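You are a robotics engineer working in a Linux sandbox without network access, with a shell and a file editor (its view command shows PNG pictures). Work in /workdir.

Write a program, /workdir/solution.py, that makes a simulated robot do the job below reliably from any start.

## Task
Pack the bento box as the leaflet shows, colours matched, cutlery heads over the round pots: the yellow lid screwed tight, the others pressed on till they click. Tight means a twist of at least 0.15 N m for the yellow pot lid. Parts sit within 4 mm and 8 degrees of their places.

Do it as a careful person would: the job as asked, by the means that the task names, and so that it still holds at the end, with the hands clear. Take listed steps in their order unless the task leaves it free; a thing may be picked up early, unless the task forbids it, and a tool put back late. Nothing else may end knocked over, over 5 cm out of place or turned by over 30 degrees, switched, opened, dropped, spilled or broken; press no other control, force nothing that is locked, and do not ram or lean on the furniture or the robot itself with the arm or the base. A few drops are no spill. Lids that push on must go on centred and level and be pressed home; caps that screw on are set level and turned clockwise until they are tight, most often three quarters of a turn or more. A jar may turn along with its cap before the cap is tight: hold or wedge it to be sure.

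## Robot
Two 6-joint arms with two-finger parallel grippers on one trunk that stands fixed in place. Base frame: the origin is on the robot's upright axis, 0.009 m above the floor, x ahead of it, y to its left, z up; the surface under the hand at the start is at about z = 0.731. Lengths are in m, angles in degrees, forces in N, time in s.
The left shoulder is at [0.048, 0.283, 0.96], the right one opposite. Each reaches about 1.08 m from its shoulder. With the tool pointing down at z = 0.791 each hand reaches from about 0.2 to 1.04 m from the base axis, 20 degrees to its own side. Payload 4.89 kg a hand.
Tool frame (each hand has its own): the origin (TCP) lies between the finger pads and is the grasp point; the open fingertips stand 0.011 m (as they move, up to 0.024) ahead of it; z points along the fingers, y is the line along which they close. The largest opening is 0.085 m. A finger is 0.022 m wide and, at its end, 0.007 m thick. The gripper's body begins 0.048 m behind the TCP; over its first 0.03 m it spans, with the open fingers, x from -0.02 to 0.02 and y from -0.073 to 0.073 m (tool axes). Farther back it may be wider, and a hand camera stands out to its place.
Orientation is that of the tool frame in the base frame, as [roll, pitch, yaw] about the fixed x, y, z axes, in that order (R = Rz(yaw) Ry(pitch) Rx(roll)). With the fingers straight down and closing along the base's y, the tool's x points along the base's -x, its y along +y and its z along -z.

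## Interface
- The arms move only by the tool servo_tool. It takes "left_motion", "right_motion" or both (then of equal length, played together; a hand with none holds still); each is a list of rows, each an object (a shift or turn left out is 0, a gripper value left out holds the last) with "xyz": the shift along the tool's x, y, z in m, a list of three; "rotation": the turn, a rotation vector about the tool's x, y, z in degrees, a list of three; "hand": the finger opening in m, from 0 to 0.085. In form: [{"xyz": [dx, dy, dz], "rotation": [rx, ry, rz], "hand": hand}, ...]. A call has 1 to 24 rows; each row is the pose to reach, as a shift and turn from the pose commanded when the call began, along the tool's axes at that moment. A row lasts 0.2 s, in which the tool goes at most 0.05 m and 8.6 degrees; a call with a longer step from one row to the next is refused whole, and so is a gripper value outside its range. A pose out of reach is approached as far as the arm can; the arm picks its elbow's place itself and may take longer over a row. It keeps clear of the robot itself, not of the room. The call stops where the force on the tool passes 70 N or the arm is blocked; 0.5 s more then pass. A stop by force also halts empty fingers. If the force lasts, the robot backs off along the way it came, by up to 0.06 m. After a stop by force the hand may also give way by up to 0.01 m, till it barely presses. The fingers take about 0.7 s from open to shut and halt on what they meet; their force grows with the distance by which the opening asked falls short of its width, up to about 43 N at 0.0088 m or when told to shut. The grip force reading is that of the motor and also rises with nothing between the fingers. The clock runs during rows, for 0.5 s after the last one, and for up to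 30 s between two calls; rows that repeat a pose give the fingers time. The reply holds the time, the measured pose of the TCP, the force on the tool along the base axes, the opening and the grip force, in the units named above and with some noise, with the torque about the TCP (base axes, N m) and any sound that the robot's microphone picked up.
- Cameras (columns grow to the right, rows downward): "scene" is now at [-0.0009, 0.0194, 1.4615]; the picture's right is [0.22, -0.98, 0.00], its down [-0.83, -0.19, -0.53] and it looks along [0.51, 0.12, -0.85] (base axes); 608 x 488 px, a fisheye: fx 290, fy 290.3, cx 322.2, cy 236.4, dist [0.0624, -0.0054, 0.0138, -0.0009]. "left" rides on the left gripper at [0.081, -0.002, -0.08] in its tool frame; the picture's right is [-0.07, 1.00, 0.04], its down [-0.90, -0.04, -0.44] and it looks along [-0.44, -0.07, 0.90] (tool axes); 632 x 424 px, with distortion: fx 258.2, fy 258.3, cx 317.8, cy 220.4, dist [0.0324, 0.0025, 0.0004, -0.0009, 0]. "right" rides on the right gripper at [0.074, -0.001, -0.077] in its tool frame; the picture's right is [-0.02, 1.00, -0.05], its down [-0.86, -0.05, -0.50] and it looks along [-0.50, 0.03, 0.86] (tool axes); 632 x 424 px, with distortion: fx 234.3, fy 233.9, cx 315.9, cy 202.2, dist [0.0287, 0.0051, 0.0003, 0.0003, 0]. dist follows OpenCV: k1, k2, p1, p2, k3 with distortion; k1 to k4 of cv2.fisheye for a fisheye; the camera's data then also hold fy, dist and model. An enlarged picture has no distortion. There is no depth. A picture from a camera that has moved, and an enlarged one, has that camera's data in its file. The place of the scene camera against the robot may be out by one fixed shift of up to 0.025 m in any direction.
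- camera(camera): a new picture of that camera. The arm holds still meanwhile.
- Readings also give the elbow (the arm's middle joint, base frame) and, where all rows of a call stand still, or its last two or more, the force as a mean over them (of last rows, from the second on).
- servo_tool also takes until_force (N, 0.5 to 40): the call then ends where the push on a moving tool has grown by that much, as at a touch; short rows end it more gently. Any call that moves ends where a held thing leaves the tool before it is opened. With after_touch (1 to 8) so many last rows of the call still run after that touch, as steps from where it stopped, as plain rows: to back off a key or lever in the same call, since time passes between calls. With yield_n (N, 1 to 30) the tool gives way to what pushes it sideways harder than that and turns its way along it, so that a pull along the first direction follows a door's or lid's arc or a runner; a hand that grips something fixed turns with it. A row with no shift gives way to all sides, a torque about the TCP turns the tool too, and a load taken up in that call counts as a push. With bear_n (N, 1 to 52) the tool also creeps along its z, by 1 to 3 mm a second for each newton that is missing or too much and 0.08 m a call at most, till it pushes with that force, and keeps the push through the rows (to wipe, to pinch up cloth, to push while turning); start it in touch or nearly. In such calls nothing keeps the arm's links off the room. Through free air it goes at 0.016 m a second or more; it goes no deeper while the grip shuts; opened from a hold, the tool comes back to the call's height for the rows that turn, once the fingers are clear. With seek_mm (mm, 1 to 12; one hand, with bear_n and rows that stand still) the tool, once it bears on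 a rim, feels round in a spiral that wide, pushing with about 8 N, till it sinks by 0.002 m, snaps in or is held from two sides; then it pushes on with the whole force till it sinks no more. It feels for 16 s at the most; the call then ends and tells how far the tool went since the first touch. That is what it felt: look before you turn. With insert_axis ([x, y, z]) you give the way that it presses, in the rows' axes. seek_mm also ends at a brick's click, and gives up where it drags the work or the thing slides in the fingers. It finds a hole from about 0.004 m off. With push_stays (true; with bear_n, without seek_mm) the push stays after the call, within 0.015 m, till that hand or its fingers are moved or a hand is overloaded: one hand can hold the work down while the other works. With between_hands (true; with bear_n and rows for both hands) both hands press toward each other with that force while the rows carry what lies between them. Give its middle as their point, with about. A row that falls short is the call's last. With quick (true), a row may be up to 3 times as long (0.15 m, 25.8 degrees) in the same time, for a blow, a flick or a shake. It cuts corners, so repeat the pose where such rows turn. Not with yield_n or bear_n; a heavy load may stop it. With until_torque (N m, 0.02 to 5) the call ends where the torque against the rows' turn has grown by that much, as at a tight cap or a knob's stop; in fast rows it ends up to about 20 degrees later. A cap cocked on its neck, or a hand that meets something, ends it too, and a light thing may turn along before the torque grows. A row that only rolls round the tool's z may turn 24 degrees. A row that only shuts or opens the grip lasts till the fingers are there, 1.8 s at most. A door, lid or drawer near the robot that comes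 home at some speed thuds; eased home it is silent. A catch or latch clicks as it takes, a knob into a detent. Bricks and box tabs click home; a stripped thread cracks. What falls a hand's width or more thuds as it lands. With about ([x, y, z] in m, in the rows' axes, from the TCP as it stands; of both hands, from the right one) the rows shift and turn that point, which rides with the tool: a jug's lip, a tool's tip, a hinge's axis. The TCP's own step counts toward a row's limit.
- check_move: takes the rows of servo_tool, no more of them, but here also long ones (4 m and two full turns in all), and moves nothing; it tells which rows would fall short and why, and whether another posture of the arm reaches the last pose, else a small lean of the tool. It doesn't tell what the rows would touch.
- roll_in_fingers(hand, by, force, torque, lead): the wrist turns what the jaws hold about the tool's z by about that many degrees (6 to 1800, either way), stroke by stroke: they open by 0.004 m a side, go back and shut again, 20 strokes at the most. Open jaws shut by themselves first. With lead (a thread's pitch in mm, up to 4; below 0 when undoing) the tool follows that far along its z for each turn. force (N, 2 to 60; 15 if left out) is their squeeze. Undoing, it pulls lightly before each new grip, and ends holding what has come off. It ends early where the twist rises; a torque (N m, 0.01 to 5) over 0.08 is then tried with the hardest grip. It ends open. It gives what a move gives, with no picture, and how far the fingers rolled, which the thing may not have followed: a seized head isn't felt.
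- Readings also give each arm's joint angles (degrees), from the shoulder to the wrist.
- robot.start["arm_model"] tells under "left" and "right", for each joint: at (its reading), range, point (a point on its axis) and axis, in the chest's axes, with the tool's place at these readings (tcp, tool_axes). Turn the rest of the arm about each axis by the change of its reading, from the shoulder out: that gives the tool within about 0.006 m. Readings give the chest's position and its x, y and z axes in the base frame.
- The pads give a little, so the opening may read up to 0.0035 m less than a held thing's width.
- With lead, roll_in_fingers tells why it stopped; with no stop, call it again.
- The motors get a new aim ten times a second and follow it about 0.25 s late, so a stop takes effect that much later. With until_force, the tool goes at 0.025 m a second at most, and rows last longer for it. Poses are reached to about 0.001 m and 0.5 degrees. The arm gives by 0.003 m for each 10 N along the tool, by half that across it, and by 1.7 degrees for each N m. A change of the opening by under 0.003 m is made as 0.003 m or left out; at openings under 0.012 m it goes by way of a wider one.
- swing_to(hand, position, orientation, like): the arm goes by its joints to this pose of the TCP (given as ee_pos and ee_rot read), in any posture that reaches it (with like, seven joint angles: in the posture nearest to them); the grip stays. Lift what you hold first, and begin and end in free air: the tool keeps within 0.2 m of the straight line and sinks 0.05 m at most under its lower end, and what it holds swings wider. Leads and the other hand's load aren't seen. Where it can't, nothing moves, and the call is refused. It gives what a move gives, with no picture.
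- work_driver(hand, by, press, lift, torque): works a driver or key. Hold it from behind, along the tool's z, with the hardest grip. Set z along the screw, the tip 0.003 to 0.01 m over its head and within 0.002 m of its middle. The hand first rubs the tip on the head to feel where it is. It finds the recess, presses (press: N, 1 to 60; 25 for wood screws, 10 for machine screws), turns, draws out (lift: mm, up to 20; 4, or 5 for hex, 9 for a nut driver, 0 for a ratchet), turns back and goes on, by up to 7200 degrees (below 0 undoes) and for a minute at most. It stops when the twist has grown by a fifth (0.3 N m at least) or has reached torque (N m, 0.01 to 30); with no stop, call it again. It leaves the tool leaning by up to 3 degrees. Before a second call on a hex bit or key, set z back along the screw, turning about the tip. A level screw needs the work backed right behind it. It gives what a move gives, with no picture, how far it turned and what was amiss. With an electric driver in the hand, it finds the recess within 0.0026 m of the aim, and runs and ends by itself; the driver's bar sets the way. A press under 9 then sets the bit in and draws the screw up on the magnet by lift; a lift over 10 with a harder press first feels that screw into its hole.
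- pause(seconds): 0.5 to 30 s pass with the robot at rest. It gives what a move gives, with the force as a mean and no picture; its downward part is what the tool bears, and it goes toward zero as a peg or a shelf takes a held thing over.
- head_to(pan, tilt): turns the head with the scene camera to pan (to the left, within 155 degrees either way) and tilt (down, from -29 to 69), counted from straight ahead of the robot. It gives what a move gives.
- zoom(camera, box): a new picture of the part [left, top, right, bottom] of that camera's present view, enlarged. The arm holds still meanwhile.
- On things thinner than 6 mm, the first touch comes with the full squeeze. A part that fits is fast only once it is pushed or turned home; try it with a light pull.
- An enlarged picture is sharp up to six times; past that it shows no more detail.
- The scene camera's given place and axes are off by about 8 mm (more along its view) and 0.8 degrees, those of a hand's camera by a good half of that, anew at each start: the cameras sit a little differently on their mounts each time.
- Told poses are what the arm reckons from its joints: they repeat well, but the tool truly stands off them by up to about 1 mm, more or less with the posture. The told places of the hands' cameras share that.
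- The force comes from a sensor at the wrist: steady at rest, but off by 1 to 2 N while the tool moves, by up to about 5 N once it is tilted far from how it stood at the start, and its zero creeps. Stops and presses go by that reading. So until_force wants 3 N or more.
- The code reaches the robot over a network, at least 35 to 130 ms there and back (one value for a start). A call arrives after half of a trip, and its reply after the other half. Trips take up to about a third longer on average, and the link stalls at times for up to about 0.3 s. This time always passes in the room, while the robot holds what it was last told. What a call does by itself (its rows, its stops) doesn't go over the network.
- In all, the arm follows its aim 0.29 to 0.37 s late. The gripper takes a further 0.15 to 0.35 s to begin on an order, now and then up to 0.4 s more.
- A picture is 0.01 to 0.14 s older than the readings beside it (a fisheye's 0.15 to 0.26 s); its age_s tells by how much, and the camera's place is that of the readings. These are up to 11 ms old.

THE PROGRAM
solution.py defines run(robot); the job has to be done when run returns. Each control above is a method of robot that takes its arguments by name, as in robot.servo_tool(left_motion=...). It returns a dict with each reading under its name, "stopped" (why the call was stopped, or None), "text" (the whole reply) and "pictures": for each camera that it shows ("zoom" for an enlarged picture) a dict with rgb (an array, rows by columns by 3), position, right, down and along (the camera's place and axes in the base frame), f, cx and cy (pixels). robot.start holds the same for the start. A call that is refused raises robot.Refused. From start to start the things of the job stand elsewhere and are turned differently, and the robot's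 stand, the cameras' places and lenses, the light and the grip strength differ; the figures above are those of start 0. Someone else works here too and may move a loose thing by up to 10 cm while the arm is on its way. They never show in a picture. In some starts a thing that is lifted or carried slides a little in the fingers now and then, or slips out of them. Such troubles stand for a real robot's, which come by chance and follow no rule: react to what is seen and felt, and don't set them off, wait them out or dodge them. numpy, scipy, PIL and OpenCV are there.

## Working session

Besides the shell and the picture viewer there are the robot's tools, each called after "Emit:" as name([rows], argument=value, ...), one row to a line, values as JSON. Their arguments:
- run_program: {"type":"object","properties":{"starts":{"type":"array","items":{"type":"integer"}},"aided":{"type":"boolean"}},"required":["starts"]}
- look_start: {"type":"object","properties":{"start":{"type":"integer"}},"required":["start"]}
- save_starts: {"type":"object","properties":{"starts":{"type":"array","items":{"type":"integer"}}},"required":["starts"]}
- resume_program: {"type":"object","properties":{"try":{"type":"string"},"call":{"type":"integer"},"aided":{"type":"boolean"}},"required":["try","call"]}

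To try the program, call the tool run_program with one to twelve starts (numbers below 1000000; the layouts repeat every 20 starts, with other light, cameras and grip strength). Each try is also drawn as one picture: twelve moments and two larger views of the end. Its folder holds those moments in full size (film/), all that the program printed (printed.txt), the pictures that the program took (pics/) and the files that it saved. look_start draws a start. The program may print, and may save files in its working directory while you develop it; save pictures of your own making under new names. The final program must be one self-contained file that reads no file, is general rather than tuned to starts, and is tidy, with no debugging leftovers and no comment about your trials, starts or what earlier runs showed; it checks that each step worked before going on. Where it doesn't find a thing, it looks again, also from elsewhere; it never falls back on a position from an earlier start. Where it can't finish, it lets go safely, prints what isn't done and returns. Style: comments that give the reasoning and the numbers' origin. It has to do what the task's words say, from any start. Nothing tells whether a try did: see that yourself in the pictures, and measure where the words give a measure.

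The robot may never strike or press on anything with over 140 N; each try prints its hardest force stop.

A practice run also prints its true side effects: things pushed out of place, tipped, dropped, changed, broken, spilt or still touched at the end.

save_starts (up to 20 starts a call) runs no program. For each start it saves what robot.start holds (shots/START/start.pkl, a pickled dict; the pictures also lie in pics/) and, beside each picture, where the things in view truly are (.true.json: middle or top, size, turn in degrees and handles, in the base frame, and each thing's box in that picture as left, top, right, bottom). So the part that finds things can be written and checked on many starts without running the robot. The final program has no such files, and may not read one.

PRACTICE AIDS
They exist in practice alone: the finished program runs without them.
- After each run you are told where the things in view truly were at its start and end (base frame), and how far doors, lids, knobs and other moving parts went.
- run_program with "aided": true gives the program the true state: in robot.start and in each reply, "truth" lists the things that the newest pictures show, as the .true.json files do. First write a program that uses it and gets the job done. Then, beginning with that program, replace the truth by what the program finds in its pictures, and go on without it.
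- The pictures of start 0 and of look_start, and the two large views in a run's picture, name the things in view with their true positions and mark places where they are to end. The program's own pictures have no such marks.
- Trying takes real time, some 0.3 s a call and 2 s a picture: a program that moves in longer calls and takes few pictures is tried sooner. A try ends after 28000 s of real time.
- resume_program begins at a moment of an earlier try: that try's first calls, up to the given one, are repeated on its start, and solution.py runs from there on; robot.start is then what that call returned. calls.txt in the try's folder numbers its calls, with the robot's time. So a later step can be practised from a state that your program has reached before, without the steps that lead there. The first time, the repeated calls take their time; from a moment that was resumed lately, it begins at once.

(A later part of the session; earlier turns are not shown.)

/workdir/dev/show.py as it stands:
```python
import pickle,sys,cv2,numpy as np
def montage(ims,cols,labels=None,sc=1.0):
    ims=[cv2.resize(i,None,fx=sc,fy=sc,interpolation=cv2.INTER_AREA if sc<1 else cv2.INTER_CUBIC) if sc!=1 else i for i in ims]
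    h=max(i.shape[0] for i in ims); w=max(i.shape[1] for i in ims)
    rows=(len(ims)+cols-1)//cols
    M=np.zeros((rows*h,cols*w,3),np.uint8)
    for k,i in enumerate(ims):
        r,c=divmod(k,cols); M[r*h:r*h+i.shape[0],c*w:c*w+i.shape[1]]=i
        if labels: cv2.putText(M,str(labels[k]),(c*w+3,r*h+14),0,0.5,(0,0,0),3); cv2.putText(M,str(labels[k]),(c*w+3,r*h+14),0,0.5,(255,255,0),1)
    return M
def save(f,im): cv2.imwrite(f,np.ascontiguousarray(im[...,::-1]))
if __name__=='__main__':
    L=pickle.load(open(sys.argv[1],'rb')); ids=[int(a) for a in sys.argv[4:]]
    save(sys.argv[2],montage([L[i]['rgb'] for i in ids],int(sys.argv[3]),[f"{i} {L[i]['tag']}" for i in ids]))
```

```bash
cd /workdir && sed -n 1,400p src/e_job.py
```

```text
# ----------------------------------------------------------------------------------- the job

STEPS = [['ice pack'], ['divider', 'divider'], list(COLOUR_OF), LIDS, ['cutlery rest'],
         ['spoon', 'fork'], ['box lid']]
# What stays standing of the dividers' rack, round the place of each divider that has been taken.
RACK = Shape((38, 11), 2, 22, 180, [rim('tint', rounded(38, 11, 2), 22)], [])
# Where a part that caught on its guides is tried next (tool axes): steps of about its play.
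NUDGES = [pose_of((x * MM, y * MM, 0)) for x, y in (
    (0, 0.9), (0, -0.9), (1.4, 0), (-1.4, 0), (1.4, 0.9), (-1.4, -0.9), (1.4, -0.9), (-1.4, 0.9),
    (2.8, 0), (-2.8, 0))]
PATIENCE = 12       # setbacks in a row after which the job is given up
KNUCKLE = 0.036     # the knuckles, 38 mm above the fingertips, have to stay over the box's rim


@dataclass
class Part:
    """How a part is taken and where it goes, in nominal millimetres.  The places are those of the
    box's dots and slots and of the print on the rest; the levels add up from the parts' heights.

    width, tips, top: its width between the pads, the fingertips' lowest and highest level on it,
        and its height there.
    along: the places along it where it may be taken, the best first.
    on, places: what it goes on, and its places (x, y, z, yaw) in that thing's frame.
    entry, proud: the heights over its place at which it meets its guides, and up to which it may
        stand when it has been set between them.
    aside: how far the tool stands off (m, its x and y) so that the part does not hide its place.
    offset: how far toward the camera the grasp is shifted, to leave room for the other hand.
    """

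    width: float
    tips: tuple
    top: float
    along: tuple
    on: str = 'table'
    places: list = ()
    entry: float = 8
    proud: float = 8
    aside: tuple = (0, 0)
    offset: float = 0


PARTS = {
    'ice pack': Part(24, (24, 36), 44, (0,), 'box', [(0, 0, FLOOR, 90)], 68, 14),
    'fallen ice pack': Part(11.2, (19.7, 19.7), 24, (0,)),       # taken by its upper ribs
    'divider': Part(4, (26, 38), 44, (0, -12, 12), 'box',
                    [(x, 0, FLOOR, 0) for x in (-58.7, 58.7)], 68, 14, (0, 0.03)),
    'flat divider': Part(44, (1, 1), 4, (0,), offset=23),
    'cutlery rest': Part(54, (2, 2), 14, (0, -15, 15, -30, 30), 'box', [(0, 0, 48, 0)], 24, 3.5),
    'box lid': Part(16, (19, 27), 34.5, (0,), 'box', [(0, 0, 64.4, 0)], 8, 3.5, (0, 0.045)),
}
for piece, lane in LANES.items():       # taken between the rest's posts
    PARTS[piece] = Part(12, (2.5, 4), 9, (-22, -10, -38), 'cutlery rest',
                        [(-0.3, lane, REST_TOP, 0)], 8, 1.3, (0.035, 0))
    PARTS[f'overturned {piece}'] = replace(PARTS[piece], along=(-15,), offset=14)
for container, hue in COLOUR_OF.items():
    # Round things go in with the fingers along the box, where there is the most room.
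    oblong = SHAPES[container].symmetry > 0
    grips = (0, -8, 8) if oblong else (0,)
    PARTS[container] = Part(2 * SHAPES[container].half[1], (26, 33), 38, grips, 'box',
                            [(*SEATS[hue], FLOOR, 0 if oblong else 90)], 6, 2)
    length, width = 2 * SHAPES[container].half
    PARTS[f'fallen {container}'] = Part(length, (width - 34, width - 30), width, (0,))
    PARTS[f'{hue} lid'] = Part(2 * SHAPES[f'{hue} lid'].half[1], (5 if oblong else 3.5, 6), 11,
                               grips, container, [(0, 0, 30, 0)], 9,
                               6.8 if hue == 'yellow' else 4, (-0.045, 0))
    PARTS[f'overturned {hue} lid'] = replace(PARTS[f'{hue} lid'], along=(0,), offset=13 * oblong)


class Packer(Workplace):
    def __init__(self, robot):
        super().__init__(robot)
        self.to_do = [list(step) for step in STEPS]
        self.packed = {}        # name: pose in the box's frame
        self.racks = []
        self.failed_grasps = []

    def in_frame(self, x, y, z, yaw=0.0):
        return pose_of(np.multiply((x, y, z), self.mm), yaw)

    def stance(self, shape):
        size = sized(np.eye(4), self.scale)
        return size @ shape.stance @ inverse(size)

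    def place_of(self, name):
        """Where the next part of this name belongs, in the box's frame."""
        part = PARTS[name]
        place = self.in_frame(*part.places[self.to_do[0].count(name) - 1])
        if name == 'divider':       # its inner slot is in the ice pack, which has 1.5 mm of play
            inner, reach = self.packed['ice pack'][:2, 3], 100 * self.mm * np.sign(place[0, 3])
            return place @ pose_of((*inner / 2, 0), -np.degrees(inner[1] / reach))
        return place if part.on == 'box' else self.packed[part.on] @ place

    # ------------------------------------------------------------------------------- taking

    def obstacles(self, pose):
        """Points on all that stands round the part at pose."""
        things = [(SHAPES[name], place) for name, place in self.loose if apart(place, pose) > 0.015]
        things += [(SHAPES[name], self.box @ place) for name, place in self.packed.items()]
        things += [(BOX, self.box)] + [(RACK, place) for place in self.racks]
        return np.vstack([self.hull(*thing) for thing in things])

    def room(self, tool, opening, pose):
        """The gap between the gripper and all that stands round the part at pose."""
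        x, y, z = apply(inverse(tool), self.obstacles(pose)).T
        gaps = []
        for xs, ys, zs in gripper_blocks(opening):
            # Heights are known better than places, so a gap overhead counts threefold.
            gaps += [np.max([xs[0] - x, x - xs[1], ys[0] - y, y - ys[1], 3 * (z - zs[1])], 0).min(),
                     self.leaflet_gap(apply(tool, list(product(xs, ys, zs))))]
        return min(gaps)

    def gap(self, name, pose, place):
        """The level gap to all other things if the part at pose lay at place instead."""
        middles = [other[:3, 3] for _, other in self.loose] + [self.box[:3, 3]]
        points = apply(inverse(place), np.vstack([self.obstacles(pose), middles]))
        return (abs(points[:, :2]) - SHAPES[name].half * self.mm).max(1).min()

    def hand_for(self, pose):
        return max(self.hands, key=lambda hand: hand.sign * pose[1, 3])

    def best_grasp(self, name, pose):
        """(merit, hand, tool pose, opening) of the grasp with the most room."""
        part, shape = PARTS[name], SHAPES[name]
        width = part.width * self.mm
        over_rim = self.table + BOX_HEIGHT * self.mm - KNUCKLE - pose[2, 3]
        low, high = np.multiply(part.tips, self.mm)
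        if name in COLOUR_OF:
            low = max(low, over_rim - FLOOR * self.mm)
        tips = [low, np.clip(over_rim, low, high)]
        hand = self.hand_for(pose)
        grasps = []
        # The camera allows the hand a lean of 30 degrees toward it and 60 away from it, which
        # makes the quarter turn that sets a fallen part upright.
        fallen = 'fallen' in name
        lean = pivoted((0.011, 0, tip_reach(width)), (0, -30 * fallen, 0))
        turns = range(-180, 180, shape.symmetry if fallen else 180 if shape.symmetry else 15)
        for along, tip, turn in product(part.along, tips, turns):
            grip = tool_pose((along * self.mm, 0, tip + tip_reach(width)), turn) @ lean
            tools = [pose @ grip @ self.in_frame(part.offset, 0, 0)]
            if shape.symmetry == 360 and name == upright(name):
                tools.append(self.box @ self.place_of(name) @ grip)
            # Costs are in metres of room.  Slight ones: a second-best spot, a camera toward the
            # leaflet, a flipped wrist, a grasp that has failed.  What a joint forbids costs 1.
            cost = (MM * (part.along.index(along) + tips.index(tip))
                    + 2 * MM * (yaw_of(tools[0]) / 180) ** 2
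                    + 3 * MM * hand.is_near(tools[0]) + (hand.distance(tools[0]) > REACH)
                    + sum(abs(wrap(hand.wrist(tool) + 180 * (hand.is_near(tool) != hand.flipped)))
                          > WRIST_RANGE for tool in tools)
                    + 10 * MM * sum(apart(tool, tools[0]) < 4 * MM
                                    and abs(turn_between(tool, tools[0])[2]) < 20
                                    for tool in self.failed_grasps))
            # The jaws open 6 mm a side wider than the part, or 3.5 mm where it is cramped, but
            # never to under 12 mm, where they would first open wider.  5 mm of room are plenty.
            for play in (0.012, 0.007) if width > 0.01 else (0.012,):
                merit = min(self.room(tools[0], width + play, pose), 0.005) + 0.3 * play - cost
                grasps.append((merit, hand, tools[0], width + play))
        return max(grasps, key=lambda grasp: grasp[0])

    def hide_packed(self, pictures):
        """Mask those of this step's parts that are in place, as they look like the next one."""
        for picture, name in product(pictures, self.packed.keys() & STEPS[-len(self.to_do)]):
            picture.hide(self.hull(SHAPES[name], self.box @ self.packed[name], 1.5))

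    def recognise(self, picture, pose, distance, heights):
        """The best match near a pose among this step's parts, as (name, pose), or None.  A tilted
        outline fits more easily than a level one, so more is asked of it."""
        self.hide_packed([picture])
        found = [(quality - self.distrust(name, place) / 4, name, place)
                 for name, z in product(SHAPES, heights) if upright(name) in self.to_do[0]
                 for quality, place in self.find(name, picture, around(pose, distance), z)]
        if all(quality <= FOUND for quality, _, _ in found):
            fits = [(name, *fit_askew(SHAPES[name], self.scale, picture, place))
                    for quality, name, place in found if quality > 0.15 and name == upright(name)]
            found = [(quality - 0.15, name, place) for name, quality, place in fits
                     if tilt_of(place) < 30]
        quality, name, place = max(found, key=lambda entry: entry[0], default=(0, None, None))
        if quality <= FOUND:
            return None
        if upright(name) in SKIRTS:
            skirt = fit_pose(SKIRTS[upright(name)], self.scale, [picture], place, (0.3, 0.3, 0),
                             (0, 0, 0), 1.0)[1]
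            name = f'overturned {upright(name)}' if skirt > LIKELY else upright(name)
        return name, place

    def forget(self, pose):
        self.loose = [entry for entry in self.loose if apart(entry[1], pose) > 0.015]

    def doubt(self, name, pose, reason):
        """A close look has not borne out a part's place."""
        self.forget(pose)
        self.disproved.append((upright(name), pose))
        raise Setback(f'the {name} {reason}')

    def wanted(self):
        """This step's parts whose places are known."""
        return [entry for entry in self.loose if upright(entry[0]) in self.to_do[0]]

    def look_from_above(self, spot, distance, heights):
        """Look for this step's parts round a spot, with the nearer hand's camera."""
        hand = self.hand_for(spot)
        self.make_ready(hand)
        hand.travel(tool_pose((*spot[:2, 3], self.clear_height + 0.07), 0), self.clear_height,
                    opening=0.085)
        seen = self.recognise(hand.look(), spot, distance, heights)
        if seen:
            self.forget(seen[1])
            self.loose.append(seen)

    def look_about(self):
        """Look for this step's parts: with the head, then in the box, then all over the table."""
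        pictures = self.head_pictures()
        self.spot_box(pictures)
        self.survey(pictures, {name for step in self.to_do for name in step})
        if not self.wanted():
            levels = np.array((FLOOR, 34, 42, 48, 56))      # the floor and what may stand on it
            self.look_from_above(self.box, 0.1, self.table + levels * self.mm)
        for y, x in product((-0.15, -0.42, 0.15, 0.42), (0.43, 0.66)):
            if not self.wanted():
                self.look_from_above(pose_of((x, y, 0)), 0.17,
                                     [self.stand_height(self.to_do[0][0])])

    def approach(self):
        """Bring a hand over one of this step's parts, and follow the part until it is seen to lie
        still right under the fingers.  Returns its name, its pose, the grasp and the picture."""
        if not self.wanted():
            self.look_about()
        if not self.wanted():
            raise Setback(f'no {self.to_do[0][0]} is to be seen')
        name, pose = noted = max(self.wanted(), key=lambda entry: (     # each part taken makes room
            entry[0] in self.to_do[0], self.best_grasp(*entry)[0]))
        grasp = self.best_grasp(name, pose)
        for near in (False, True, True, True):
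            _, hand, tool, opening = grasp
            if hand.distance(tool) > REACH:
                break
            self.make_ready(hand, hand.is_near(tool))
            height = self.clear_height + (0 if near else 0.04)
            hand.travel(tool_pose((*tool[:2, 3], height), yaw_of(tool)), height, opening=0.085)
            picture = hand.look(self.hull(SHAPES[name], pose, 25))
            seen = (self.recognise(picture, pose, 0.016, [pose[2, 3]])
                    or self.recognise(hand.look(), pose, 0.13, [pose[2, 3]]))
            self.forget(pose)
            if seen is None:
                break
            self.forget(seen[1])
            self.loose.append(seen)
            still = near and apart(seen[1], pose) < 3 * MM
            name, pose = seen
            grasp = self.best_grasp(name, pose)
            if still and grasp[1] is hand:
                return name, pose, grasp, picture
        self.forget(pose)
        self.doubt(*noted, 'is not where it was seen')

    def grips(self, hand, name):
        """Close the fingers, gently on the thin cups.  Returns whether the part is between them."""
        width = PARTS[name].width * self.mm
        squeeze = 0.004 if name in COLOUR_OF else 0.012
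        hand.holding = None
        hand.fingers(width - squeeze)
        if -0.75 * min(squeeze, width, 0.006) < hand.opening - width < 2 * MM:
            hand.holding = name
        return hand.holding == name

    def drag_clear(self, hand, name, pose):
        """Slide a flat part to where there is room to grip it, under the shut fingertips."""
        def merit(shift):
            place = shift @ pose
            gap = min(self.gap(name, pose, place), 3 * MM)
            return self.best_grasp(name, place)[0] + 3 * gap - 0.01 * apart(place, pose)

        self.forget(pose)
        steps = np.linspace(-0.03, 0.03, 7)
        shift = max((pose_of((x, y, 0)) for x, y in product(steps, steps)), key=merit)
        middle = pose[:3, 3] + tip_reach(0) * UP
        tools = [tool_pose(middle, hand.heading(middle) + turn) for turn in range(-150, 151, 15)]
        tool = max(tools, key=lambda tool: self.room(raised(tool, 7 * self.mm), 0, pose))
        self.withdraw(hand)
        hand.move(at_height(tool, self.clear_height), opening=0)
        hand.feel(tool, step=3 * MM)
        if hand.position[2] < middle[2] + (PARTS[name].top + 3) * self.mm:
            hand.follow(hand.line(hand.aim, shift @ hand.aim, 4 * MM), bear_n=6)
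        hand.lift_off()
        self.loose.append((name, shift @ pose))

    def take(self):
        """Grip one of this step's parts.  Returns the hand, the part's name and its pose."""
        name, pose, (_, hand, tool, opening), high_view = self.approach()
        shape, top = SHAPES[name], pose[2, 3] + PARTS[name].top * self.mm
        # The last look is with the fingertips 4 mm over the part, as it may still be moved.
        hover = backed(tool, (top - tool[2, 3]) / -tool[2, 2] + tip_reach(opening) + 4 * MM)
        hand.move(at_height(hover, self.clear_height), opening=opening)
        met = hand.feel(hover, step=5 * MM)
        low_view = hand.look(self.hull(shape, pose, 12))
        seen, support = fit_standing(shape, self.scale, [low_view], pose, rise=0)
        if support < LIKELY or apart(seen, pose) > 4 * MM:
            self.doubt(name, pose, 'is no longer where it was seen')
        # A part that has fallen may stand on something; two views give its level within 2 mm.
        level = fit_standing(shape, self.scale, [high_view, low_view], seen, rise=5)[0]
        if abs(level - seen)[2, 3] > 3 * MM:
            seen = level
        tool = pose_of((seen - pose)[:3, 3]) @ tool
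        if met or hand.feel(tool, step=3 * MM) or not self.grips(hand, name):
            self.failed_grasps.append(tool)
            hand.fingers(opening)
            if top < self.table + 15 * self.mm and self.room(tool, opening, pose) < 2 * MM:
                self.drag_clear(hand, name, pose)
            raise Setback(f'the fingers did not get round the {name}')
        self.forget(pose)
        if name == 'divider':
            self.racks.append(at_height(seen, self.table))
        if not shape.symmetry:
            seen[:3, :3] = (tool @ DOWNWARD)[:3, :3]
        if 'fallen' in name:        # its top is the side toward the camera
            seen = seen @ pose_of(yaw=180 * (seen[:3, 0] @ tool[:3, 0] < 0)) @ self.stance(shape)
        return hand, name, seen

    def lift(self, hand, name, pose):
        underside = self.hull(SHAPES[name], pose)[:, 2].min()
        above = raised(hand.aim, self.carry_height(name) - underside)
        hand.rise(0.02, step=0.006)
        hand.move(above, self.before_leaflet(name, above), step=0.015)

    def before_leaflet(self, name, tool):
        """The nearest pose from which a carried part can be turned and moved aside freely."""
        radius = max(np.linalg.norm(SHAPES[name].half) * self.mm, 0.07)
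        overlap = (inverse(self.leaflet) @ tool)[0, 3] + radius - 0.03   # it leans away that far
        return pose_of(-max(overlap, 0) * self.leaflet[:3, 0]) @ tool

    def second_grasp(self, name, pose, offer):
        """Where the other hand takes a part that is held out at pose, by the tool at offer: from
        the part's top, beside the first hand's pads or across them, with its camera on the
        robot's side.  Returns the tool's pose and that of the part's upright frame."""
        part, shape, proper = PARTS[name], SHAPES[name], PARTS[upright(name)]
        top = max((pose @ pose_of(yaw=turn) @ self.stance(shape) for turn in (0, shape.symmetry)),
                  key=lambda frame: frame[2, 2])
        level = proper.tips[1] * self.mm + tip_reach(proper.width * self.mm)
        beside = pose_of(-part.offset * self.mm * offer[:3, 0])
        tools = [beside @ top @ tool_pose((part.along[0] * self.mm, 0, level), turn)
                 for turn in ((0, 180) if shape.symmetry else (-90, 90))]
        return min(tools, key=lambda tool: tool[0, 0]), top

    def hand_over(self, giver, name, held):
        """Set a part upright by passing it to the other hand.  Returns that hand and the part's
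        pose in it.  Straight across, both wrists would be in their singular posture, so the first
        hand points a little up and to the rear."""
        taker, sign = self.other(giver), giver.sign
        offer = (pose_of((0.48, 0, self.table + 0.28), -25 * sign)
                 @ pivoted((0, 0, 0), (-110 * sign, 0, 0)) @ tool_pose((0, 0, 0), 20 * sign))
        tool, pose = self.second_grasp(name, offer @ held, offer)
        self.park(giver)
        try:
            giver.move(backed(offer, 0.08), offer)
            taker.move(backed(tool, 0.08), backed(tool, 0.03),
                       opening=PARTS[upright(name)].width * self.mm + 0.02)
            if taker.feel(tool) or not self.grips(taker, upright(name)):
                raise Setback(f'the {taker.side} hand did not get hold of the {name}')
        finally:
            empty = giver if taker.holding else taker
            empty.holding = None
            empty.fingers(empty.opening + 0.015)
            empty.move(backed(empty.aim, 0.08), step=0.015)
            self.park(empty)
        return taker, inverse(tool) @ pose

    # ------------------------------------------------------------------------------ placing

    def carry_height(self, name):
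        """Height of a carried part's underside: low, in case it should fall, but clear of the
        box's rim however far it may slide down between the pads."""
        slide = (PARTS[name].top - PARTS[name].tips[0]) * self.mm
        return self.table + BOX_HEIGHT * self.mm + slide + 0.006

    def over(self, goal, name, held):
        return raised(goal, self.carry_height(name) - (goal @ held)[2, 3])

    def goal_for(self, hand, name, held, like=None):
        """The tool pose that puts the held part in its place; of equal ones, the nearest to the
        yaw 'like', else the one with the camera on the robot's side."""
        turns = (0,) if SHAPES[name].symmetry == 360 else (0, 180)
        place = self.box @ self.place_of(name)
        goals = [place @ pose_of(yaw=turn) @ inverse(held) for turn in turns]
        return min(goals, key=lambda goal: (abs(hand.wrist(goal)) > WRIST_RANGE,
                                            abs(wrap(yaw_of(goal) - (like or 0)))))

    def find_box(self, hand, tool, aside=0.0, cover=None):
        """Measure the box with the tool at this height and turn.  The camera sees little behind
        itself, so it goes over the near wall.  cover: what the hand holds, in the tool's frame."""
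        for enough in (0.7, 0.45):
            back = abs((inverse(self.box) @ tool)[:2, 0]) @ BOX_HALF * self.mm - hand.mount[0, 3]
            station = pose_of((*(self.box - tool)[:2, 3], 0)) @ tool
            hand.travel(station @ pose_of((back - 0.005, aside, 0)), station[2, 3])
            picture = hand.look(self.hull(BOX, self.box, 15), cover=cover)
            pose, support = fit_pose(BOX, self.scale, [picture], self.box, (2, 2, 0.3), (0, 0, 2))
            if support > enough:
                self.note_box(pose)
                return picture
            self.spot_box([hand.look(cover=cover),
```

```bash
cd /workdir && sed -n '401,$p' src/e_job.py; cat src/f_run.py; cat dev/build.sh dev/final.sh; cat dev/cfg.json; cat dev/x_n.py dev/x_o.py
```

```text
                           self.head_picture(self.hull(BOX, self.box, 120))])
        raise Setback('the box is not where it was')

    def sight_held(self, hand, name, held):
        """The part's pose in the hand.  It may have slid down between the pads, less likely in
        any other way, so a move is believed only where it fits the picture that much better."""
        shape = SHAPES[name]
        picture = hand.look(self.hull(shape, hand.pose @ held, 14))

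        def fit(along, drop, free_along, free_drop):
            guess = hand.pose @ pose_of((along * MM, 0, drop * MM)) @ held
            return fit_pose(shape, self.scale, [picture], guess, (free_along, 0.4, free_drop),
                            (0.1, free_along / 8, 0.2 if shape.symmetry else 0), pivot=hand.pose)

        def merit(entry):
            move = inverse(hand.pose) @ entry[0] @ inverse(held)
            along, _, drop = move[:3, 3] / MM
            return entry[1] - 0.03 * (abs(along) + tilt_of(move) + max(-drop, 0.2 * drop))

        fits = [fit(0, 0, 0.5, 0.2)] + [fit(0, drop, 0.2, 5) for drop in (0, 5, 10, 15)]
        fits += [fit(along, 4, 5, 5) for along in (0, -6, 6)]
        pose, support = max(fits, key=merit)
        if support < FOUND:
            raise Setback(f'the {name} is not seen in the fingers')
        return inverse(hand.pose) @ pose

    def remeasure(self, name, pictures, shift):
        """Update the pose of a packed part that may have shifted (mm, along and across it)."""
        shape = RIBS if name == 'ice pack' else SHAPES[name].without_foot()
        self.hide_packed(pictures)
        pose, support = fit_pose(shape, self.scale, pictures, self.box @ self.packed[name],
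                                 (*shift, 0), (0, 0, 1 if shape.symmetry else 0), 3.0)
        if support > LIKELY:
            self.packed[name] = inverse(self.box) @ pose

    def sight(self, hand, name, held):
        """From over the rim, measure the box, what the part goes on, and the held part."""
        part, cover = PARTS[name], self.hull(SHAPES[name], held, 4)
        pictures = [self.find_box(hand, self.over(self.goal_for(hand, name, held), name, held),
                                  part.aside[1], cover)]
        if name == 'divider':
            self.remeasure('ice pack', pictures, (1.5, 0))
        elif part.on != 'box':
            hover = self.over(self.goal_for(hand, name, held, yaw_of(hand.pose)), name, held)
            hand.move(hover @ pose_of((*part.aside, 0)))
            base = self.hull(SHAPES[part.on], self.box @ self.packed[part.on], 12)
            pictures.append(hand.look(base, cover=cover))
            # The hand hides all that would tell where the rest lies lengthwise.
            self.remeasure(part.on, pictures, (0 if name in LANES else 1, 1))
        return self.sight_held(hand, name, held)

    def lower(self, hand, goal, part, nudges, seek=False, slid=0.0):
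        """Lower the held part until it stands.  If it catches on its guides, it is lifted and
        tried a little aside, or with seek slid about on them.  Returns whether it stands at the
        right depth.  slid: how far it seems to have slid down in the fingers, which is unsure."""
        def height():       # the pads give by 0.1 mm a newton
            return hand.position[2] - goal[2, 3] + 0.1 * MM * hand.force[2]

        def set_down(tool):
            hand.feel(raised(tool, beyond - 1.5 * MM), step=1.5 * MM)
            if proud < height() < proud + 2.5 * MM:     # it may just hang askew in the fingers
                hand.bear(8)

        proud, beyond = part.proud * self.mm + slid / 5, -3.5 * MM - slid
        # A finger's sloping back may brush the box's rim on the way, which stops the first call.
        hand.feel(raised(goal, part.entry * self.mm + 3 * MM), step=4 * MM)
        set_down(goal)
        if seek and height() > proud:
            hand.bear(8, seek_mm=4)
        for nudge in nudges:
            if height() > proud:
                hand.relax()
                hand.move(raised(hand.aim, 3 * MM), raised(goal @ nudge, height() + 4 * MM))
                set_down(goal @ nudge)
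        return beyond < height() <= proud and np.linalg.norm(turn_between(goal, hand.pose)) < 4

    def box_is_there(self, hand, name, held):
        """Whether the box has stood still while the hand went down into it."""
        picture = hand.look(cover=self.hull(SHAPES[name], held))
        self.hide_packed([picture])
        return any(fit_pose(shape, self.scale, [picture], self.box, (2, 2, 0.3), (0, 0, 2))[1]
                   > LIKELY for shape in (BOX, DOTS))

    def off_the_wall(self, name, goal, held):
        """A finger is 13 mm thick, and a tub's lid leaves a nominal 12.4 mm to the box's wall.  So
        the hand leans inward, about the lid's inner edge; once let go, the lid drops level."""
        inward = np.sign((self.box - goal)[:3, 3] @ goal[:3, 1])
        lean = 2.3 * max(0, 13.3 - 12.4 * self.scale)
        edge = (0, inward * SHAPES[name].half[1] * self.mm, held[2, 3])
        return goal @ pivoted(edge, (inward * lean, 0, 0))

    def nudges(self, name, goal):
        """A divider's outer end enters its slot first, so it is first swung about that end."""
        if name != 'divider':
            return NUDGES
        place = self.place_of(name)
        end = (np.sign(place[0, 3]) * SHAPES[name].half[0] * self.mm, 0, 0)
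        end = apply(inverse(goal) @ self.box @ place, end)
        return [pivoted(end, (0, 0, turn)) for turn in (-0.5, 0.5)] + NUDGES

    def set_in(self, hand, name, held):
        """Bring the held part into its place; the fingers stay shut."""
        part = PARTS[name]
        cramped, depth = part.on.endswith('tub'), held[2, 3]
        for attempt in range(3):
            held = self.sight(hand, name, held)
            if held[2, 3] < depth + 2 * MM:     # the picture tells depth only to within 2 mm
                held[2, 3] = depth
            goal = self.goal_for(hand, name, held, yaw_of(hand.pose))
            if cramped:
                goal = self.off_the_wall(name, goal, held)
            hover = self.over(goal, name, held)
            hand.move(hover, step=0.02)
            # A part that has slid in the fingers also stops high, so it is soon looked at again.
            # Seeking can swivel a long part in the fingers, so there it comes last.
            if self.lower(hand, goal, part, self.nudges(name, goal)[:None if attempt else 4],
                          seek=attempt >= (0 if cramped else 1 if 'lid' in name else 2),
                          slid=held[2, 3] - depth):
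                if apart(hand.pose, goal) > 3 * MM:     # seeking drags the light box along
                    self.box[:2, 3] += (hand.pose - goal)[:2, 3]
                on_floor = part.places[0][2] == FLOOR   # where the depth is right anywhere
                if attempt or not on_floor or self.box_is_there(hand, name, held):
                    return
            hand.move(raised(hand.aim, 0.01), hover, step=0.008)
        raise Setback(f'the {name} does not go in')

    def put_down(self, hand, name, tool):
        """Set the held part down with the tool at this pose or, failing that, where it is."""
        above = raised(tool, self.carry_height(name) - self.table)
        try:
            hand.travel(self.before_leaflet(name, above), above[2, 3] + 0.02)
            hand.move(above)
            self.lower(hand, tool, PARTS[name], NUDGES)
        except Setback:
            if self.grips(hand, name):
                hand.holding = None
                hand.feel(at_height(hand.aim, tool[2, 3]))

    def set_aside(self, hand, name, held, place):
        """Part with what the hand holds, if it still does; at that place if it can."""
        if self.grips(hand, name):
            self.put_down(hand, name, place @ inverse(held))
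        below = hand.pose @ held
        self.let_go(hand, name)
        self.loose.append((upright(name), pose_of((*below[:2, 3], place[2, 3]), yaw_of(below))))

    def free_place(self, hand, name, pose, held):
        """Where a part that was taken at pose can stand upright, with room for it and the hand."""
        def standing(x, y):
            # Where the hand will lean far, it leans outward, so that the wrist's links stay high.
            sideways = hand.heading(np.array((x, y + 0.22 * hand.sign))) + 90 - 90 * hand.sign
            return pose_of((x, y, self.table), sideways if tilt_of(pose) > 45 else yaw_of(pose))

        def merit(place):
            tool = place @ inverse(held)
            gap = min(self.gap(name, pose, place), self.room(tool, 0.085, pose),
                      self.leaflet_gap(self.hull(SHAPES[name], place)), 0.025)
            return (gap - 0.02 * apart(place, pose) - (abs(hand.wrist(tool)) > WRIST_RANGE)
                    - (not 0.32 < hand.distance(tool) < (FLIPPED_REACH if hand.flipped else REACH)))

        return max((standing(x, hand.sign * y) for x in np.arange(0.32, 0.72, 0.02)
                    for y in np.arange(0, 0.43, 0.02)), key=merit)

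    def let_go(self, hand, name):
        """Open by the gripper's least step, as there is little room in the box."""
        hand.holding = None
        hand.relax()
        width = PARTS[name].width * self.mm
        for play in (3, 5.5, 8):        # a finger may halt on the box's wall
            hand.fingers(max(width + play * MM, 0.014))
            if hand.opening > width + 1.2 * MM:
                break
        self.withdraw(hand)

    def withdraw(self, hand):
        if hand.position[2] < self.clear_height + 0.02:
            hand.move(backed(hand.aim, 0.015), step=0.004)
            hand.rise(max(0.01, self.clear_height - hand.position[2]))

    def lean_on(self, hand, name, yaw):
        """Set the shut fingertips on the middle of a lid.  Returns how high the lid stands."""
        pose = self.box @ self.place_of(name)
        goal = tool_pose(pose[:3, 3] + (PARTS[name].top * self.mm + tip_reach(0)) * UP, yaw)
        hand.move(at_height(goal, hand.position[2]))
        if hand.opening > 2 * MM:
            hand.fingers(0)
        if not hand.feel(raised(goal, 0.008), step=5 * MM):
            hand.feel(raised(goal, -0.004), step=1.5 * MM)
        height = hand.position[2] - goal[2, 3]
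        if not -2.5 * MM < height < (PARTS[name].proud + 1) * self.mm:
            raise Setback(f'the {name} does not lie true')
        return height

    def press_home(self, hand, name, clicks):
        """Press until the lid has clicked, or at least has sunk as it does then.  Push fits take
        up to 45 N."""
        height = self.lean_on(hand, name, yaw_of(hand.pose))
        for force in (15, 30, 52):
            hand.bear(force)
            if hand.clicks > clicks:
                break
        hand.lift_off()
        if hand.clicks == clicks:
            sunk = height - self.lean_on(hand, name, yaw_of(hand.pose))
            hand.lift_off()
            if sunk < 0.9 * MM:
                raise Setback(f'the {name} does not click')

    def screw_tight(self, hand):
        """There is no room to hold the pot, so it is wedged by pressing it on the box's floor.
        A grip slides at 25 N, too little for that, so the fingertips turn the lid from on top.
        Each newton holds the pot with about 0.006 N m."""
        def stroke(force, torque):
            heights.append(self.lean_on(hand, 'yellow lid', 72))
            stopped = hand.screw(144, force, torque)
            hand.lift_off()
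            return stopped

        heights = []
        if not (any(stroke(30, 0.12) and heights[-1] < 2.5 * MM for _ in range(8))
                and any(stroke(52, torque) for torque in (0.24, 0.24, 0.21, 0.18, 0.16))):
            raise Setback('the yellow lid does not get tight')

    def rides_on_stop(self, shape, picture, pose):
        """Whether a piece of cutlery lies with its head on the lane's stop, which is 6 mm high."""
        tipped, _ = fit_pose(shape, self.scale, [picture], pose, (2, 2, 0), (0, 3, 2),
                             pivot=pose @ self.in_frame(-shape.half[0], 0, 0))
        return 2 * shape.half[0] * tipped[2, 0] > 3 or apart(tipped, pose) > 3 * MM

    def inspect(self, hand, name):
        """Check in a picture that the part is in its place, and note its exact pose."""
        shape, place = SHAPES[name].without_foot(), self.place_of(name)
        enough = 0.45 if name in ('ice pack', 'divider', *LANES) else 0.65     # guides shade these
        for side, turn in enumerate((0, 90)):
            above = tool_pose((*hand.position[:2], self.clear_height + 0.03),
                              yaw_of(self.box @ place) + turn)
            # Cutlery is looked at from its handle's end, all else from the robot's side.
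            if abs(hand.wrist(above)) > WRIST_RANGE if name in LANES else abs(yaw_of(above)) > 90:
                above = above @ pose_of(yaw=180)
            hand.travel(above, above[2, 3], opening=0.085)
            pictures = [] if name == 'box lid' else [self.find_box(hand, above)]
            above[:2, 3] = (self.box @ place)[:2, 3]
            back = shape.half[side] * self.mm - hand.mount[0, 3] - 0.012    # camera over its end
            hand.move(above @ pose_of((back, 0, 0)))
            pictures.append(hand.look(self.hull(shape, self.box @ place, 12)))
            pose, support = fit_pose(shape, self.scale, pictures[-1:], self.box @ place, (2, 2, 0),
                                     (0, 0, 2 if shape.symmetry else 0), 3.0)
            if support < enough or colour_match(shape, self.scale, pictures[-1], pose) < FOUND:
                continue
            if name in LANES:
                if self.rides_on_stop(shape, pictures[-1], pose):
                    break
                for picture in pictures:        # the rest may have slid along with it
                    picture.hide(self.hull(shape, pose, 1.5))
                self.remeasure('cutlery rest', pictures, (2, 2))
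            if apart(pose, self.box @ self.place_of(name)) < 3.5 * MM:
                self.packed[name] = inverse(self.box) @ pose
                return
        self.loose.append((name, self.box @ place))
        raise Setback(f'the {name} is not seen in its place')

    def pack_one(self):
        """Pack one part of the present step."""
        hand, name, pose = self.take()
        held, clicks = inverse(hand.pose) @ pose, hand.clicks
        squared = inverse(tool_pose(hand.position, yaw_of(hand.pose))) @ pose
        squared[1, 3], squared[:3, :3] = 0, squared[:3, :3].round()     # as the pads leave it
        fallback = pose
        try:
            self.lift(hand, upright(name), pose)
            if name.startswith(('flat', 'overturned')):
                hand, held = self.hand_over(hand, name, held)
                name, pose = upright(name), hand.parking @ held
                fallback = self.free_place(hand, name, pose, held)
                self.park(hand)
            elif hand.flipped or tilt_of(pose) > 3:
                fallback = self.free_place(hand, upright(name), pose, held)
            if fallback is not pose:    # such grasps are of no use at the box
                raise Setback(f'the {name} has to be set down for another grasp')
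            self.set_in(hand, name, squared)
            if name == 'yellow lid':    # the fingers keep it level until its thread has caught
                hand.screw(48, 8, 0.15)
        except Setback:
            self.set_aside(hand, name, held, fallback)
            raise
        self.let_go(hand, name)
        if name == 'yellow lid':
            self.screw_tight(hand)
        elif name.endswith('lid'):
            self.press_home(hand, name, clicks)
        self.inspect(hand, name)
        self.to_do[0].remove(name)
        self.to_do = [step for step in self.to_do if step]

    def pack(self):
        setbacks = 0
        while self.to_do:
            try:
                self.pack_one()
                setbacks = 0
            except Setback as setback:
                setbacks += 1
                if setbacks == PATIENCE:
                    raise
                print(f'{setback}; trying again')
                for hand in self.hands:
                    self.withdraw(hand)
                if setbacks % 3 == 0:       # so that everything is looked for afresh
                    self.loose = []


def run(robot):
    packer = Packer(robot)
    try:
        packer.set_up()
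        packer.pack()
        print('The bento box is packed and shut.')
    except (Setback, robot.Refused) as reason:
        print(f"Giving up: {reason}.  Not done: {', '.join(sum(packer.to_do, []))}.")
    for hand in packer.hands:
        try:
            packer.park(hand)
        except (Setback, robot.Refused) as reason:
            print(f'The {hand.side} hand is not parked: {reason}.')
cd /workdir && cat src/[a-e]_*.py dev/tail.py > solution.py && python3 -m py_compile solution.py
cd /workdir && cat src/[a-f]_*.py > solution.py && python3 -m py_compile solution.py
{"state":"/workdir/runs/049_start163/state/432.pkl","exec":"/workdir/dev/x_o.py","stage":["fork","spoon"],"looks":1}
w.to_do=w.to_do[:1]+[[]]*0
import builtins
full=[list(s) for s in STEPS]
k=[i for i,s in enumerate(STEPS) if w.to_do[0][0] in s][0]
w.to_do=[CFG.get('only') or w.to_do[0]]+full[k+1:]
if CFG.get('forget'): w.loose=[]
n=len(w.to_do); tries=0
while len(w.to_do)==n and tries<8:
    tries+=1
    try: w.pack_one()
    except Setback as e:
        print(e)
        for h in w.hands: w.withdraw(h)
import copy
keep=[list(s) for s in w.to_do]
real=w.recognise
for nm in CFG['stage']:
    w.to_do=[[nm],keep[1]+[o for o in keep[0] if o!=nm]]+keep[2:]
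    def fake(*a):
        r=real(*a)
        return r and ('overturned '+upright(r[0]),r[1])
    w.recognise=fake
    o=SHAPES['overturned '+nm]; f=copy.copy(SHAPES[nm]); f.stance=pivoted(f.height/2*UP,(180,0,0)); SHAPES['overturned '+nm]=f
    for k in range(3):
        try: w.pack_one()
        except Setback as e:
            print('staged',e)
            for h in w.hands: w.withdraw(h)
            if 'another' in str(e): break
    del w.recognise; SHAPES['overturned '+nm]=o
w.to_do=keep
state(w); det('==== state',SPY.n)
if CFG.get('looks'):
    for nm in CFG['stage']:
        po=next(p for n,p in w.loose if n==nm); h=w.hand_for(po); w.make_ready(h)
        for turn in (0,180):
            for z in (0.125,0.04):
                t=po@tool_pose((-0.02,0,z),turn)
                if abs(h.wrist(t))<168: h.travel(t,w.clear_height,opening=0.085 if z>0.1 else 0.024); p=h.look(w.hull(SHAPES[nm],po,20)); print(nm,p.n,truly(nm,po[:3,3]))
else: exec(open('/workdir/dev/x_n.py').read())
```

```bash
cd /workdir && ls -lt dev | head -20; ls -lt /tmp/*.py 2>/dev/null | head; cat dev/off.py; cat dev/tail.py
```

```text
total 308
-rw-r--r-- 1 agent agent 1143 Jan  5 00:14 x_o.py
-rw-r--r-- 1 agent agent  117 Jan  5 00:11 cfg.json
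-rw-r--r-- 1 agent agent 1646 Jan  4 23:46 ik2.py
-rw-r--r-- 1 agent agent  448 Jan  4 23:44 x_p.py
-rw-r--r-- 1 agent agent 7478 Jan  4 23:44 tail.py
-rw-r--r-- 1 agent agent  731 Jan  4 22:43 there.py
-rw-r--r-- 1 agent agent 1120 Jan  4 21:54 fall2.py
-rw-r--r-- 1 agent agent  392 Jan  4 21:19 x_n.py
-rw-r--r-- 1 agent agent 1637 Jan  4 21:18 fall.py
-rw-r--r-- 1 agent agent  673 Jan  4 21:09 letgo.py
-rw-r--r-- 1 agent agent 1297 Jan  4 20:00 pitch.py
-rw-r--r-- 1 agent agent  232 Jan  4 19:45 x_stop.py
-rw-r--r-- 1 agent agent  726 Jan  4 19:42 heights.py
-rw-r--r-- 1 agent agent  946 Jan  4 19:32 torq.py
-rw-r--r-- 1 agent agent 1592 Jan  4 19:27 rest.py
-rw-r--r-- 1 agent agent 1659 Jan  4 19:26 levels.py
-rw-r--r-- 1 agent agent  999 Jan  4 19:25 cut.py
-rw-r--r-- 1 agent agent  222 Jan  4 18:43 x_drag.py
-rw-r--r-- 1 agent agent  779 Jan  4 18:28 surv4.py
-rw-r--r-- 1 agent agent  1835 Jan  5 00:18 /tmp/h2.py
-rw-r--r-- 1 agent agent   976 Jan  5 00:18 /tmp/h3.py
-rw-r--r-- 1 agent agent  1426 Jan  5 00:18 /tmp/h.py
-rw-r--r-- 1 agent agent  1412 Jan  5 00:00 /tmp/e4.py
-rw-r--r-- 1 agent agent  1827 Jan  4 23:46 /tmp/e3.py
-rw-r--r-- 1 agent agent 12290 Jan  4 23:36 /tmp/e2.py
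-rw-r--r-- 1 agent agent  1015 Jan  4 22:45 /tmp/e1.py
-rw-r--r-- 1 agent agent  9256 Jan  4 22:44 /tmp/e5.py
-rw-r--r-- 1 agent agent   210 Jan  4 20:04 /tmp/e.py
-rw-r--r-- 1 agent agent   463 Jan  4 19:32 /tmp/t.py
import pickle,sys,time,glob,numpy as np,cv2
src=''.join(open(f).read() for f in sorted(glob.glob('/workdir/src/[a-z]_*.py')))
exec(src,globals())
sys.path.insert(0,'/workdir/dev')
from show import montage,save
class Cam:
    def __init__(s,name,err): s.name=name; s.error=err
def load(path):
    D=pickle.load(open(path,'rb'))
    cams={n:Cam(n,e) for n,e in D['err'].items()}
    pics=[]
    for d in D['log']:
        p=Picture(d,cams[d['camera']]); p.data=d; pics.append(p)
        if 'clear' in d: p.clear=d['clear']
    return D,cams,pics
def draw(p,items,scale,im=None):
    if im is None:
        im=(p.rgb*255).astype(np.uint8).copy()
        im[p.clear==0]=im[p.clear==0]*0.6+40
    for shape,pose in items:
        T=inverse(p.pose)@sized(pose,scale)
        pts,ac,c=shape.outline(inverse(T)[:3,3])
        for u,v in p.pixels(apply(T,pts[c])):
            if abs(u)<5000 and abs(v)<5000: cv2.circle(im,(int(u*16),int(v*16)),14,(255,0,255),-1,cv2.LINE_AA,4)
    return im
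def loadp(path):
    D=pickle.load(open(path,'rb')); p=Picture(D['data'],Cam(D['camera'],D['err']))
    p.clear=np.unpackbits(D['clear'])[:p.clear.size].reshape(p.clear.shape); p.D=D
    return p
def f1(v,n=1): return '['+' '.join('%.*f'%(n,x) for x in np.ravel(v))+']'


# ------------------------------------------------------------------ development wrapper
import pickle, time, os, traceback, json
CFG={}
DET=open('detail.txt','w')
def det(*a): print(*a,file=DET,flush=True)
def f1(v,n=1): return '['+' '.join('%.*f'%(n,x) for x in np.ravel(v))+']'
class Spy:
    def __init__(s,robot): s.r=robot; s.n=0; s.start=robot.start; s.Refused=robot.Refused; s.truth=None
    def __getattr__(s,name):
        if name.startswith('__'): raise AttributeError(name)
        def call(**kw):
            rep=getattr(s.r,name)(**kw); s.n+=1
            if rep.get('truth'): s.truth=rep['truth']
            if name=='swing_to': det(s.n,'swing',kw['hand'],f1(kw['position'],3),'like',f1(kw['like'],0),'got',f1(rep[kw['hand']+'_joint angles'],0),rep['stopped'])
            if name=='servo_tool':
                side='left' if 'left_motion' in kw else 'right'; rows=kw[side+'_motion']
                import inspect as I
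                who='<'.join(f.function for f in I.stack(0)[2:7] if f.function not in ('follow','pack_one','pack','run','w','<module>','_run_code','_run_module_as_main'))
                extra=[l for l in rep['text'].split('\n') if not l.startswith(('clock','left_','right_','chest','head pan','left joints','right joints'))]
                det(s.n,side[0],who,len(rows),{k:v for k,v in kw.items() if 'motion' not in k} or '','p',f1(np.array(rep[side+'_ee_pos'])*1000),f1(rep[side+'_ee_rot']),'F',f1(rep[side+'_wrist_force']),'T',f1(rep[side+'_wrist_torque'],2),'w %.1f/%.0f'%(rep[side+'_gripper_width']*1000,rep[side+'_finger_force']),' | '.join(l[:18] if 'as much as was asked' in l else l[:CFG.get('txt',200)] for l in extra))
            return rep
        return call
SPY=None; PICS=[]
_pi=Picture.__init__
def pi(self,data,camera):
    _pi(self,data,camera); self.n=SPY.n; self.data=data; self.fits=[]; self.truth=SPY.truth; PICS.append(self)
    flush(6)
Picture.__init__=pi
def flush(keep):
    os.makedirs('dbg',exist_ok=True)
    while len(PICS)>keep:
        p=PICS.pop(0)
        im=p.data['rgb'].copy(); im[p.clear==0]=im[p.clear==0]*0.7+30
        best={}
        for name,shape,scale,pose,sup in p.fits:
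            if sup>=best.get(name,(0,0,0,0.3))[3]: best[name]=(shape,scale,pose,sup)
        for k,(name,(shape,scale,pose,sup)) in enumerate(best.items()):
            T=inverse(p.pose)@sized(pose,scale); pts,ac,c=shape.outline(inverse(T)[:3,3])
            for u,v in p.pixels(apply(T,pts[c])):
                if abs(u)<5000 and abs(v)<5000: cv2.circle(im,(int(u*16),int(v*16)),18,(255,0,255),-1,cv2.LINE_AA,4)
            cv2.putText(im,'%s %.2f'%(name,sup),(3,30+14*k),0,0.45,(255,255,0),1)
        cv2.imwrite('dbg/%03d.jpg'%p.n,im[...,::-1])
        pickle.dump(dict(data=p.data,clear=np.packbits(p.clear),camera=p.camera.name,err=p.camera.error,truth=p.truth,fits=[(n,sc,po,su) for n,sh,sc,po,su in p.fits]),open('dbg/%03d.pkl'%p.n,'wb'))
_fp=fit_pose
def fit_pose(shape,scale,pictures,pose,shift,turn,*a,**k):
    r=_fp(shape,scale,pictures,pose,shift,turn,*a,**k)
    name=next((n for n,s in list(SHAPES.items())+[('box',BOX),('ribs',RIBS)] if s.patches is shape.patches),getattr(shape,'name','other'))
    for p in pictures: p.fits.append((name,shape,scale,r[0],r[1]))
    import sys
    f=sys._getframe(1); who=f.f_code.co_name
    if who=='fit_standing': who=f.f_back.f_code.co_name
    if who=='fit': who='search' if f.f_back.f_code.co_name=='search' or f.f_back.f_back.f_code.co_name=='search' else 'held'
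    if who not in('search','fit_askew'):
        d=inverse(pose)@r[0]
        det('   ',pictures[0].n,'fit',who,name,'%.2f'%r[1],'d',f1(d[:3,3]*1000),f1(turn_between(pose,r[0])),'at',f1(r[0][:3,3]*1000),'%.1f'%yaw_of(r[0]))
    return r
_se=search
def search(shape,scale,picture,*a,**k):
    r=_se(shape,scale,picture,*a,**k)
    if picture.camera.name!='scene' and shape is not DOTS and r and r[0][0]>0.3:
        det('   ',picture.n,'search',next((n for n,s in SHAPES.items() if s is shape),'other'),f1([q for q,_ in r],2),f1(r[0][1][:3,3]*1000),'%.1f'%yaw_of(r[0][1]))
    return r
_fa=fit_askew
def fit_askew(shape,scale,picture,pose):
    r=_fa(shape,scale,picture,pose)
    if r[0]>0.55: det('   ',picture.n,'askew',next(n for n,s in SHAPES.items() if s is shape),'%.2f'%r[0],f1(r[1][:3,3]*1000),'tilt %.0f'%tilt_of(r[1]))
    return r
def wrapm(cls,name,fn):
    o=getattr(cls,name)
    def w(self,*a,**k):
        r=o(self,*a,**k); fn(self,r,*a); return r
    setattr(cls,name,w)
def state(w):
    os.makedirs('state',exist_ok=True)
    d={k:v for k,v in w.__dict__.items() if k not in('robot','hands','head')}
    pickle.dump(dict(d=d,start=SPY.start,err=[c.error for c in (w.head,w.hands[0].camera,w.hands[1].camera)]),open('state/%d.pkl'%SPY.n,'wb'))
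wrapm(Packer,'approach',lambda w,r:det('== approach',r[0],f1(r[1][:3,3]*1000),'%.1f'%yaw_of(r[1]),'merit %.1f'%(r[2][0]*1000),'room %.1f'%(1000*w.room(r[2][2],r[2][3],r[1]))))
wrapm(Packer,'lower',lambda w,r,hand,goal,*a:det('== lower',hand.holding,r,'off',f1(1000*apply(inverse(goal),hand.position)),f1(turn_between(goal,hand.pose))))
wrapm(Packer,'free_place',lambda w,r,*a:det('== free',f1(r[:3,3]*1000),'%.0f'%yaw_of(r)))
wrapm(Packer,'lean_on',lambda w,r,hand,name,yaw:det('== lean',name,'%.1f'%(1000*r)))
TN={'spoon':'travel spoon','fork':'travel fork','green lid':'green tub lid','brown lid':'brown tub lid','red lid':'red pot lid','yellow lid':'yellow pot lid','box lid':'bento lid'}
def truly(name,near):
    c=[t for t in SPY.truth or [] if t['name']==TN.get(name,name)]
    return min(c,key=lambda t:np.linalg.norm(np.array(t['centre'])-near)) if c else None
def sh(w,r,hand,name,held):
    mid=(0,0,{'box lid':18.1}.get(name,SHAPES[name].height/2)*w.mm)
    a,b=apply(held,mid),apply(r,mid); t=truly(name,hand.position)
    det('== held',name,'seen',f1(1000*(b-a)),'tilt %.1f'%tilt_of(hand.pose@r),*(('true',f1(1000*(apply(inverse(hand.pose),t['centre'])-a)),t['tilt']) if t else ()))
wrapm(Packer,'sight_held',sh)
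_print=print
def print(*a,**k):
    _print(*a,**k)
    if 'file' not in k: _print('!!!!',SPY.n,*a,file=DET,flush=True)
def done(w,r): state(w); det('==== state',SPY.n,'left',w.to_do[:1],'cpu %.0f'%time.process_time())
wrapm(Packer,'pack_one',done); wrapm(Packer,'set_up',done)
def run(robot):
    global SPY
    SPY=Spy(robot)
    resumed=robot.start.get('clock',1)>0
    if resumed:
        CFG.update(json.load(open('/workdir/dev/cfg.json'))); S=pickle.load(open(CFG['state'],'rb')); SPY.start=S['start']; n0=int(os.path.basename(CFG['state'])[:-4])
    w=Packer(SPY)
    try:
        if resumed:
            w.__dict__.update(S['d'])
            for c,e in zip((w.head,w.hands[0].camera,w.hands[1].camera),S['err']): c.error=e
            SPY.n=n0; rep=SPY.pause(seconds=0.5)
            for h in w.hands: h.read(rep)
        else:
            w.set_up()
            det('leaflet',f1(w.leaflet[:2,3]*1000),yaw_of(w.leaflet),w.leaflet_half)
            det('scale %.4f table %.4f'%(w.scale,w.table),'; '.join('%s %s %d'%(n,f1(p[:2,3]*1000,0),yaw_of(p)) for n,p in w.loose))
        if resumed and CFG.get('exec'): exec(open(CFG['exec']).read(),dict(globals(),w=w))
        else: w.pack()
        for h in w.hands: w.park(h)
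    except Setback as e:
        print('gave up:',e)
        for h in w.hands: h.look()
    except Exception:
        det(traceback.format_exc()); print(traceback.format_exc()[-120:])
    finally:
        flush(0); print('left:',w.to_do,'calls',SPY.n,'cpu %.0f'%time.process_time())
```

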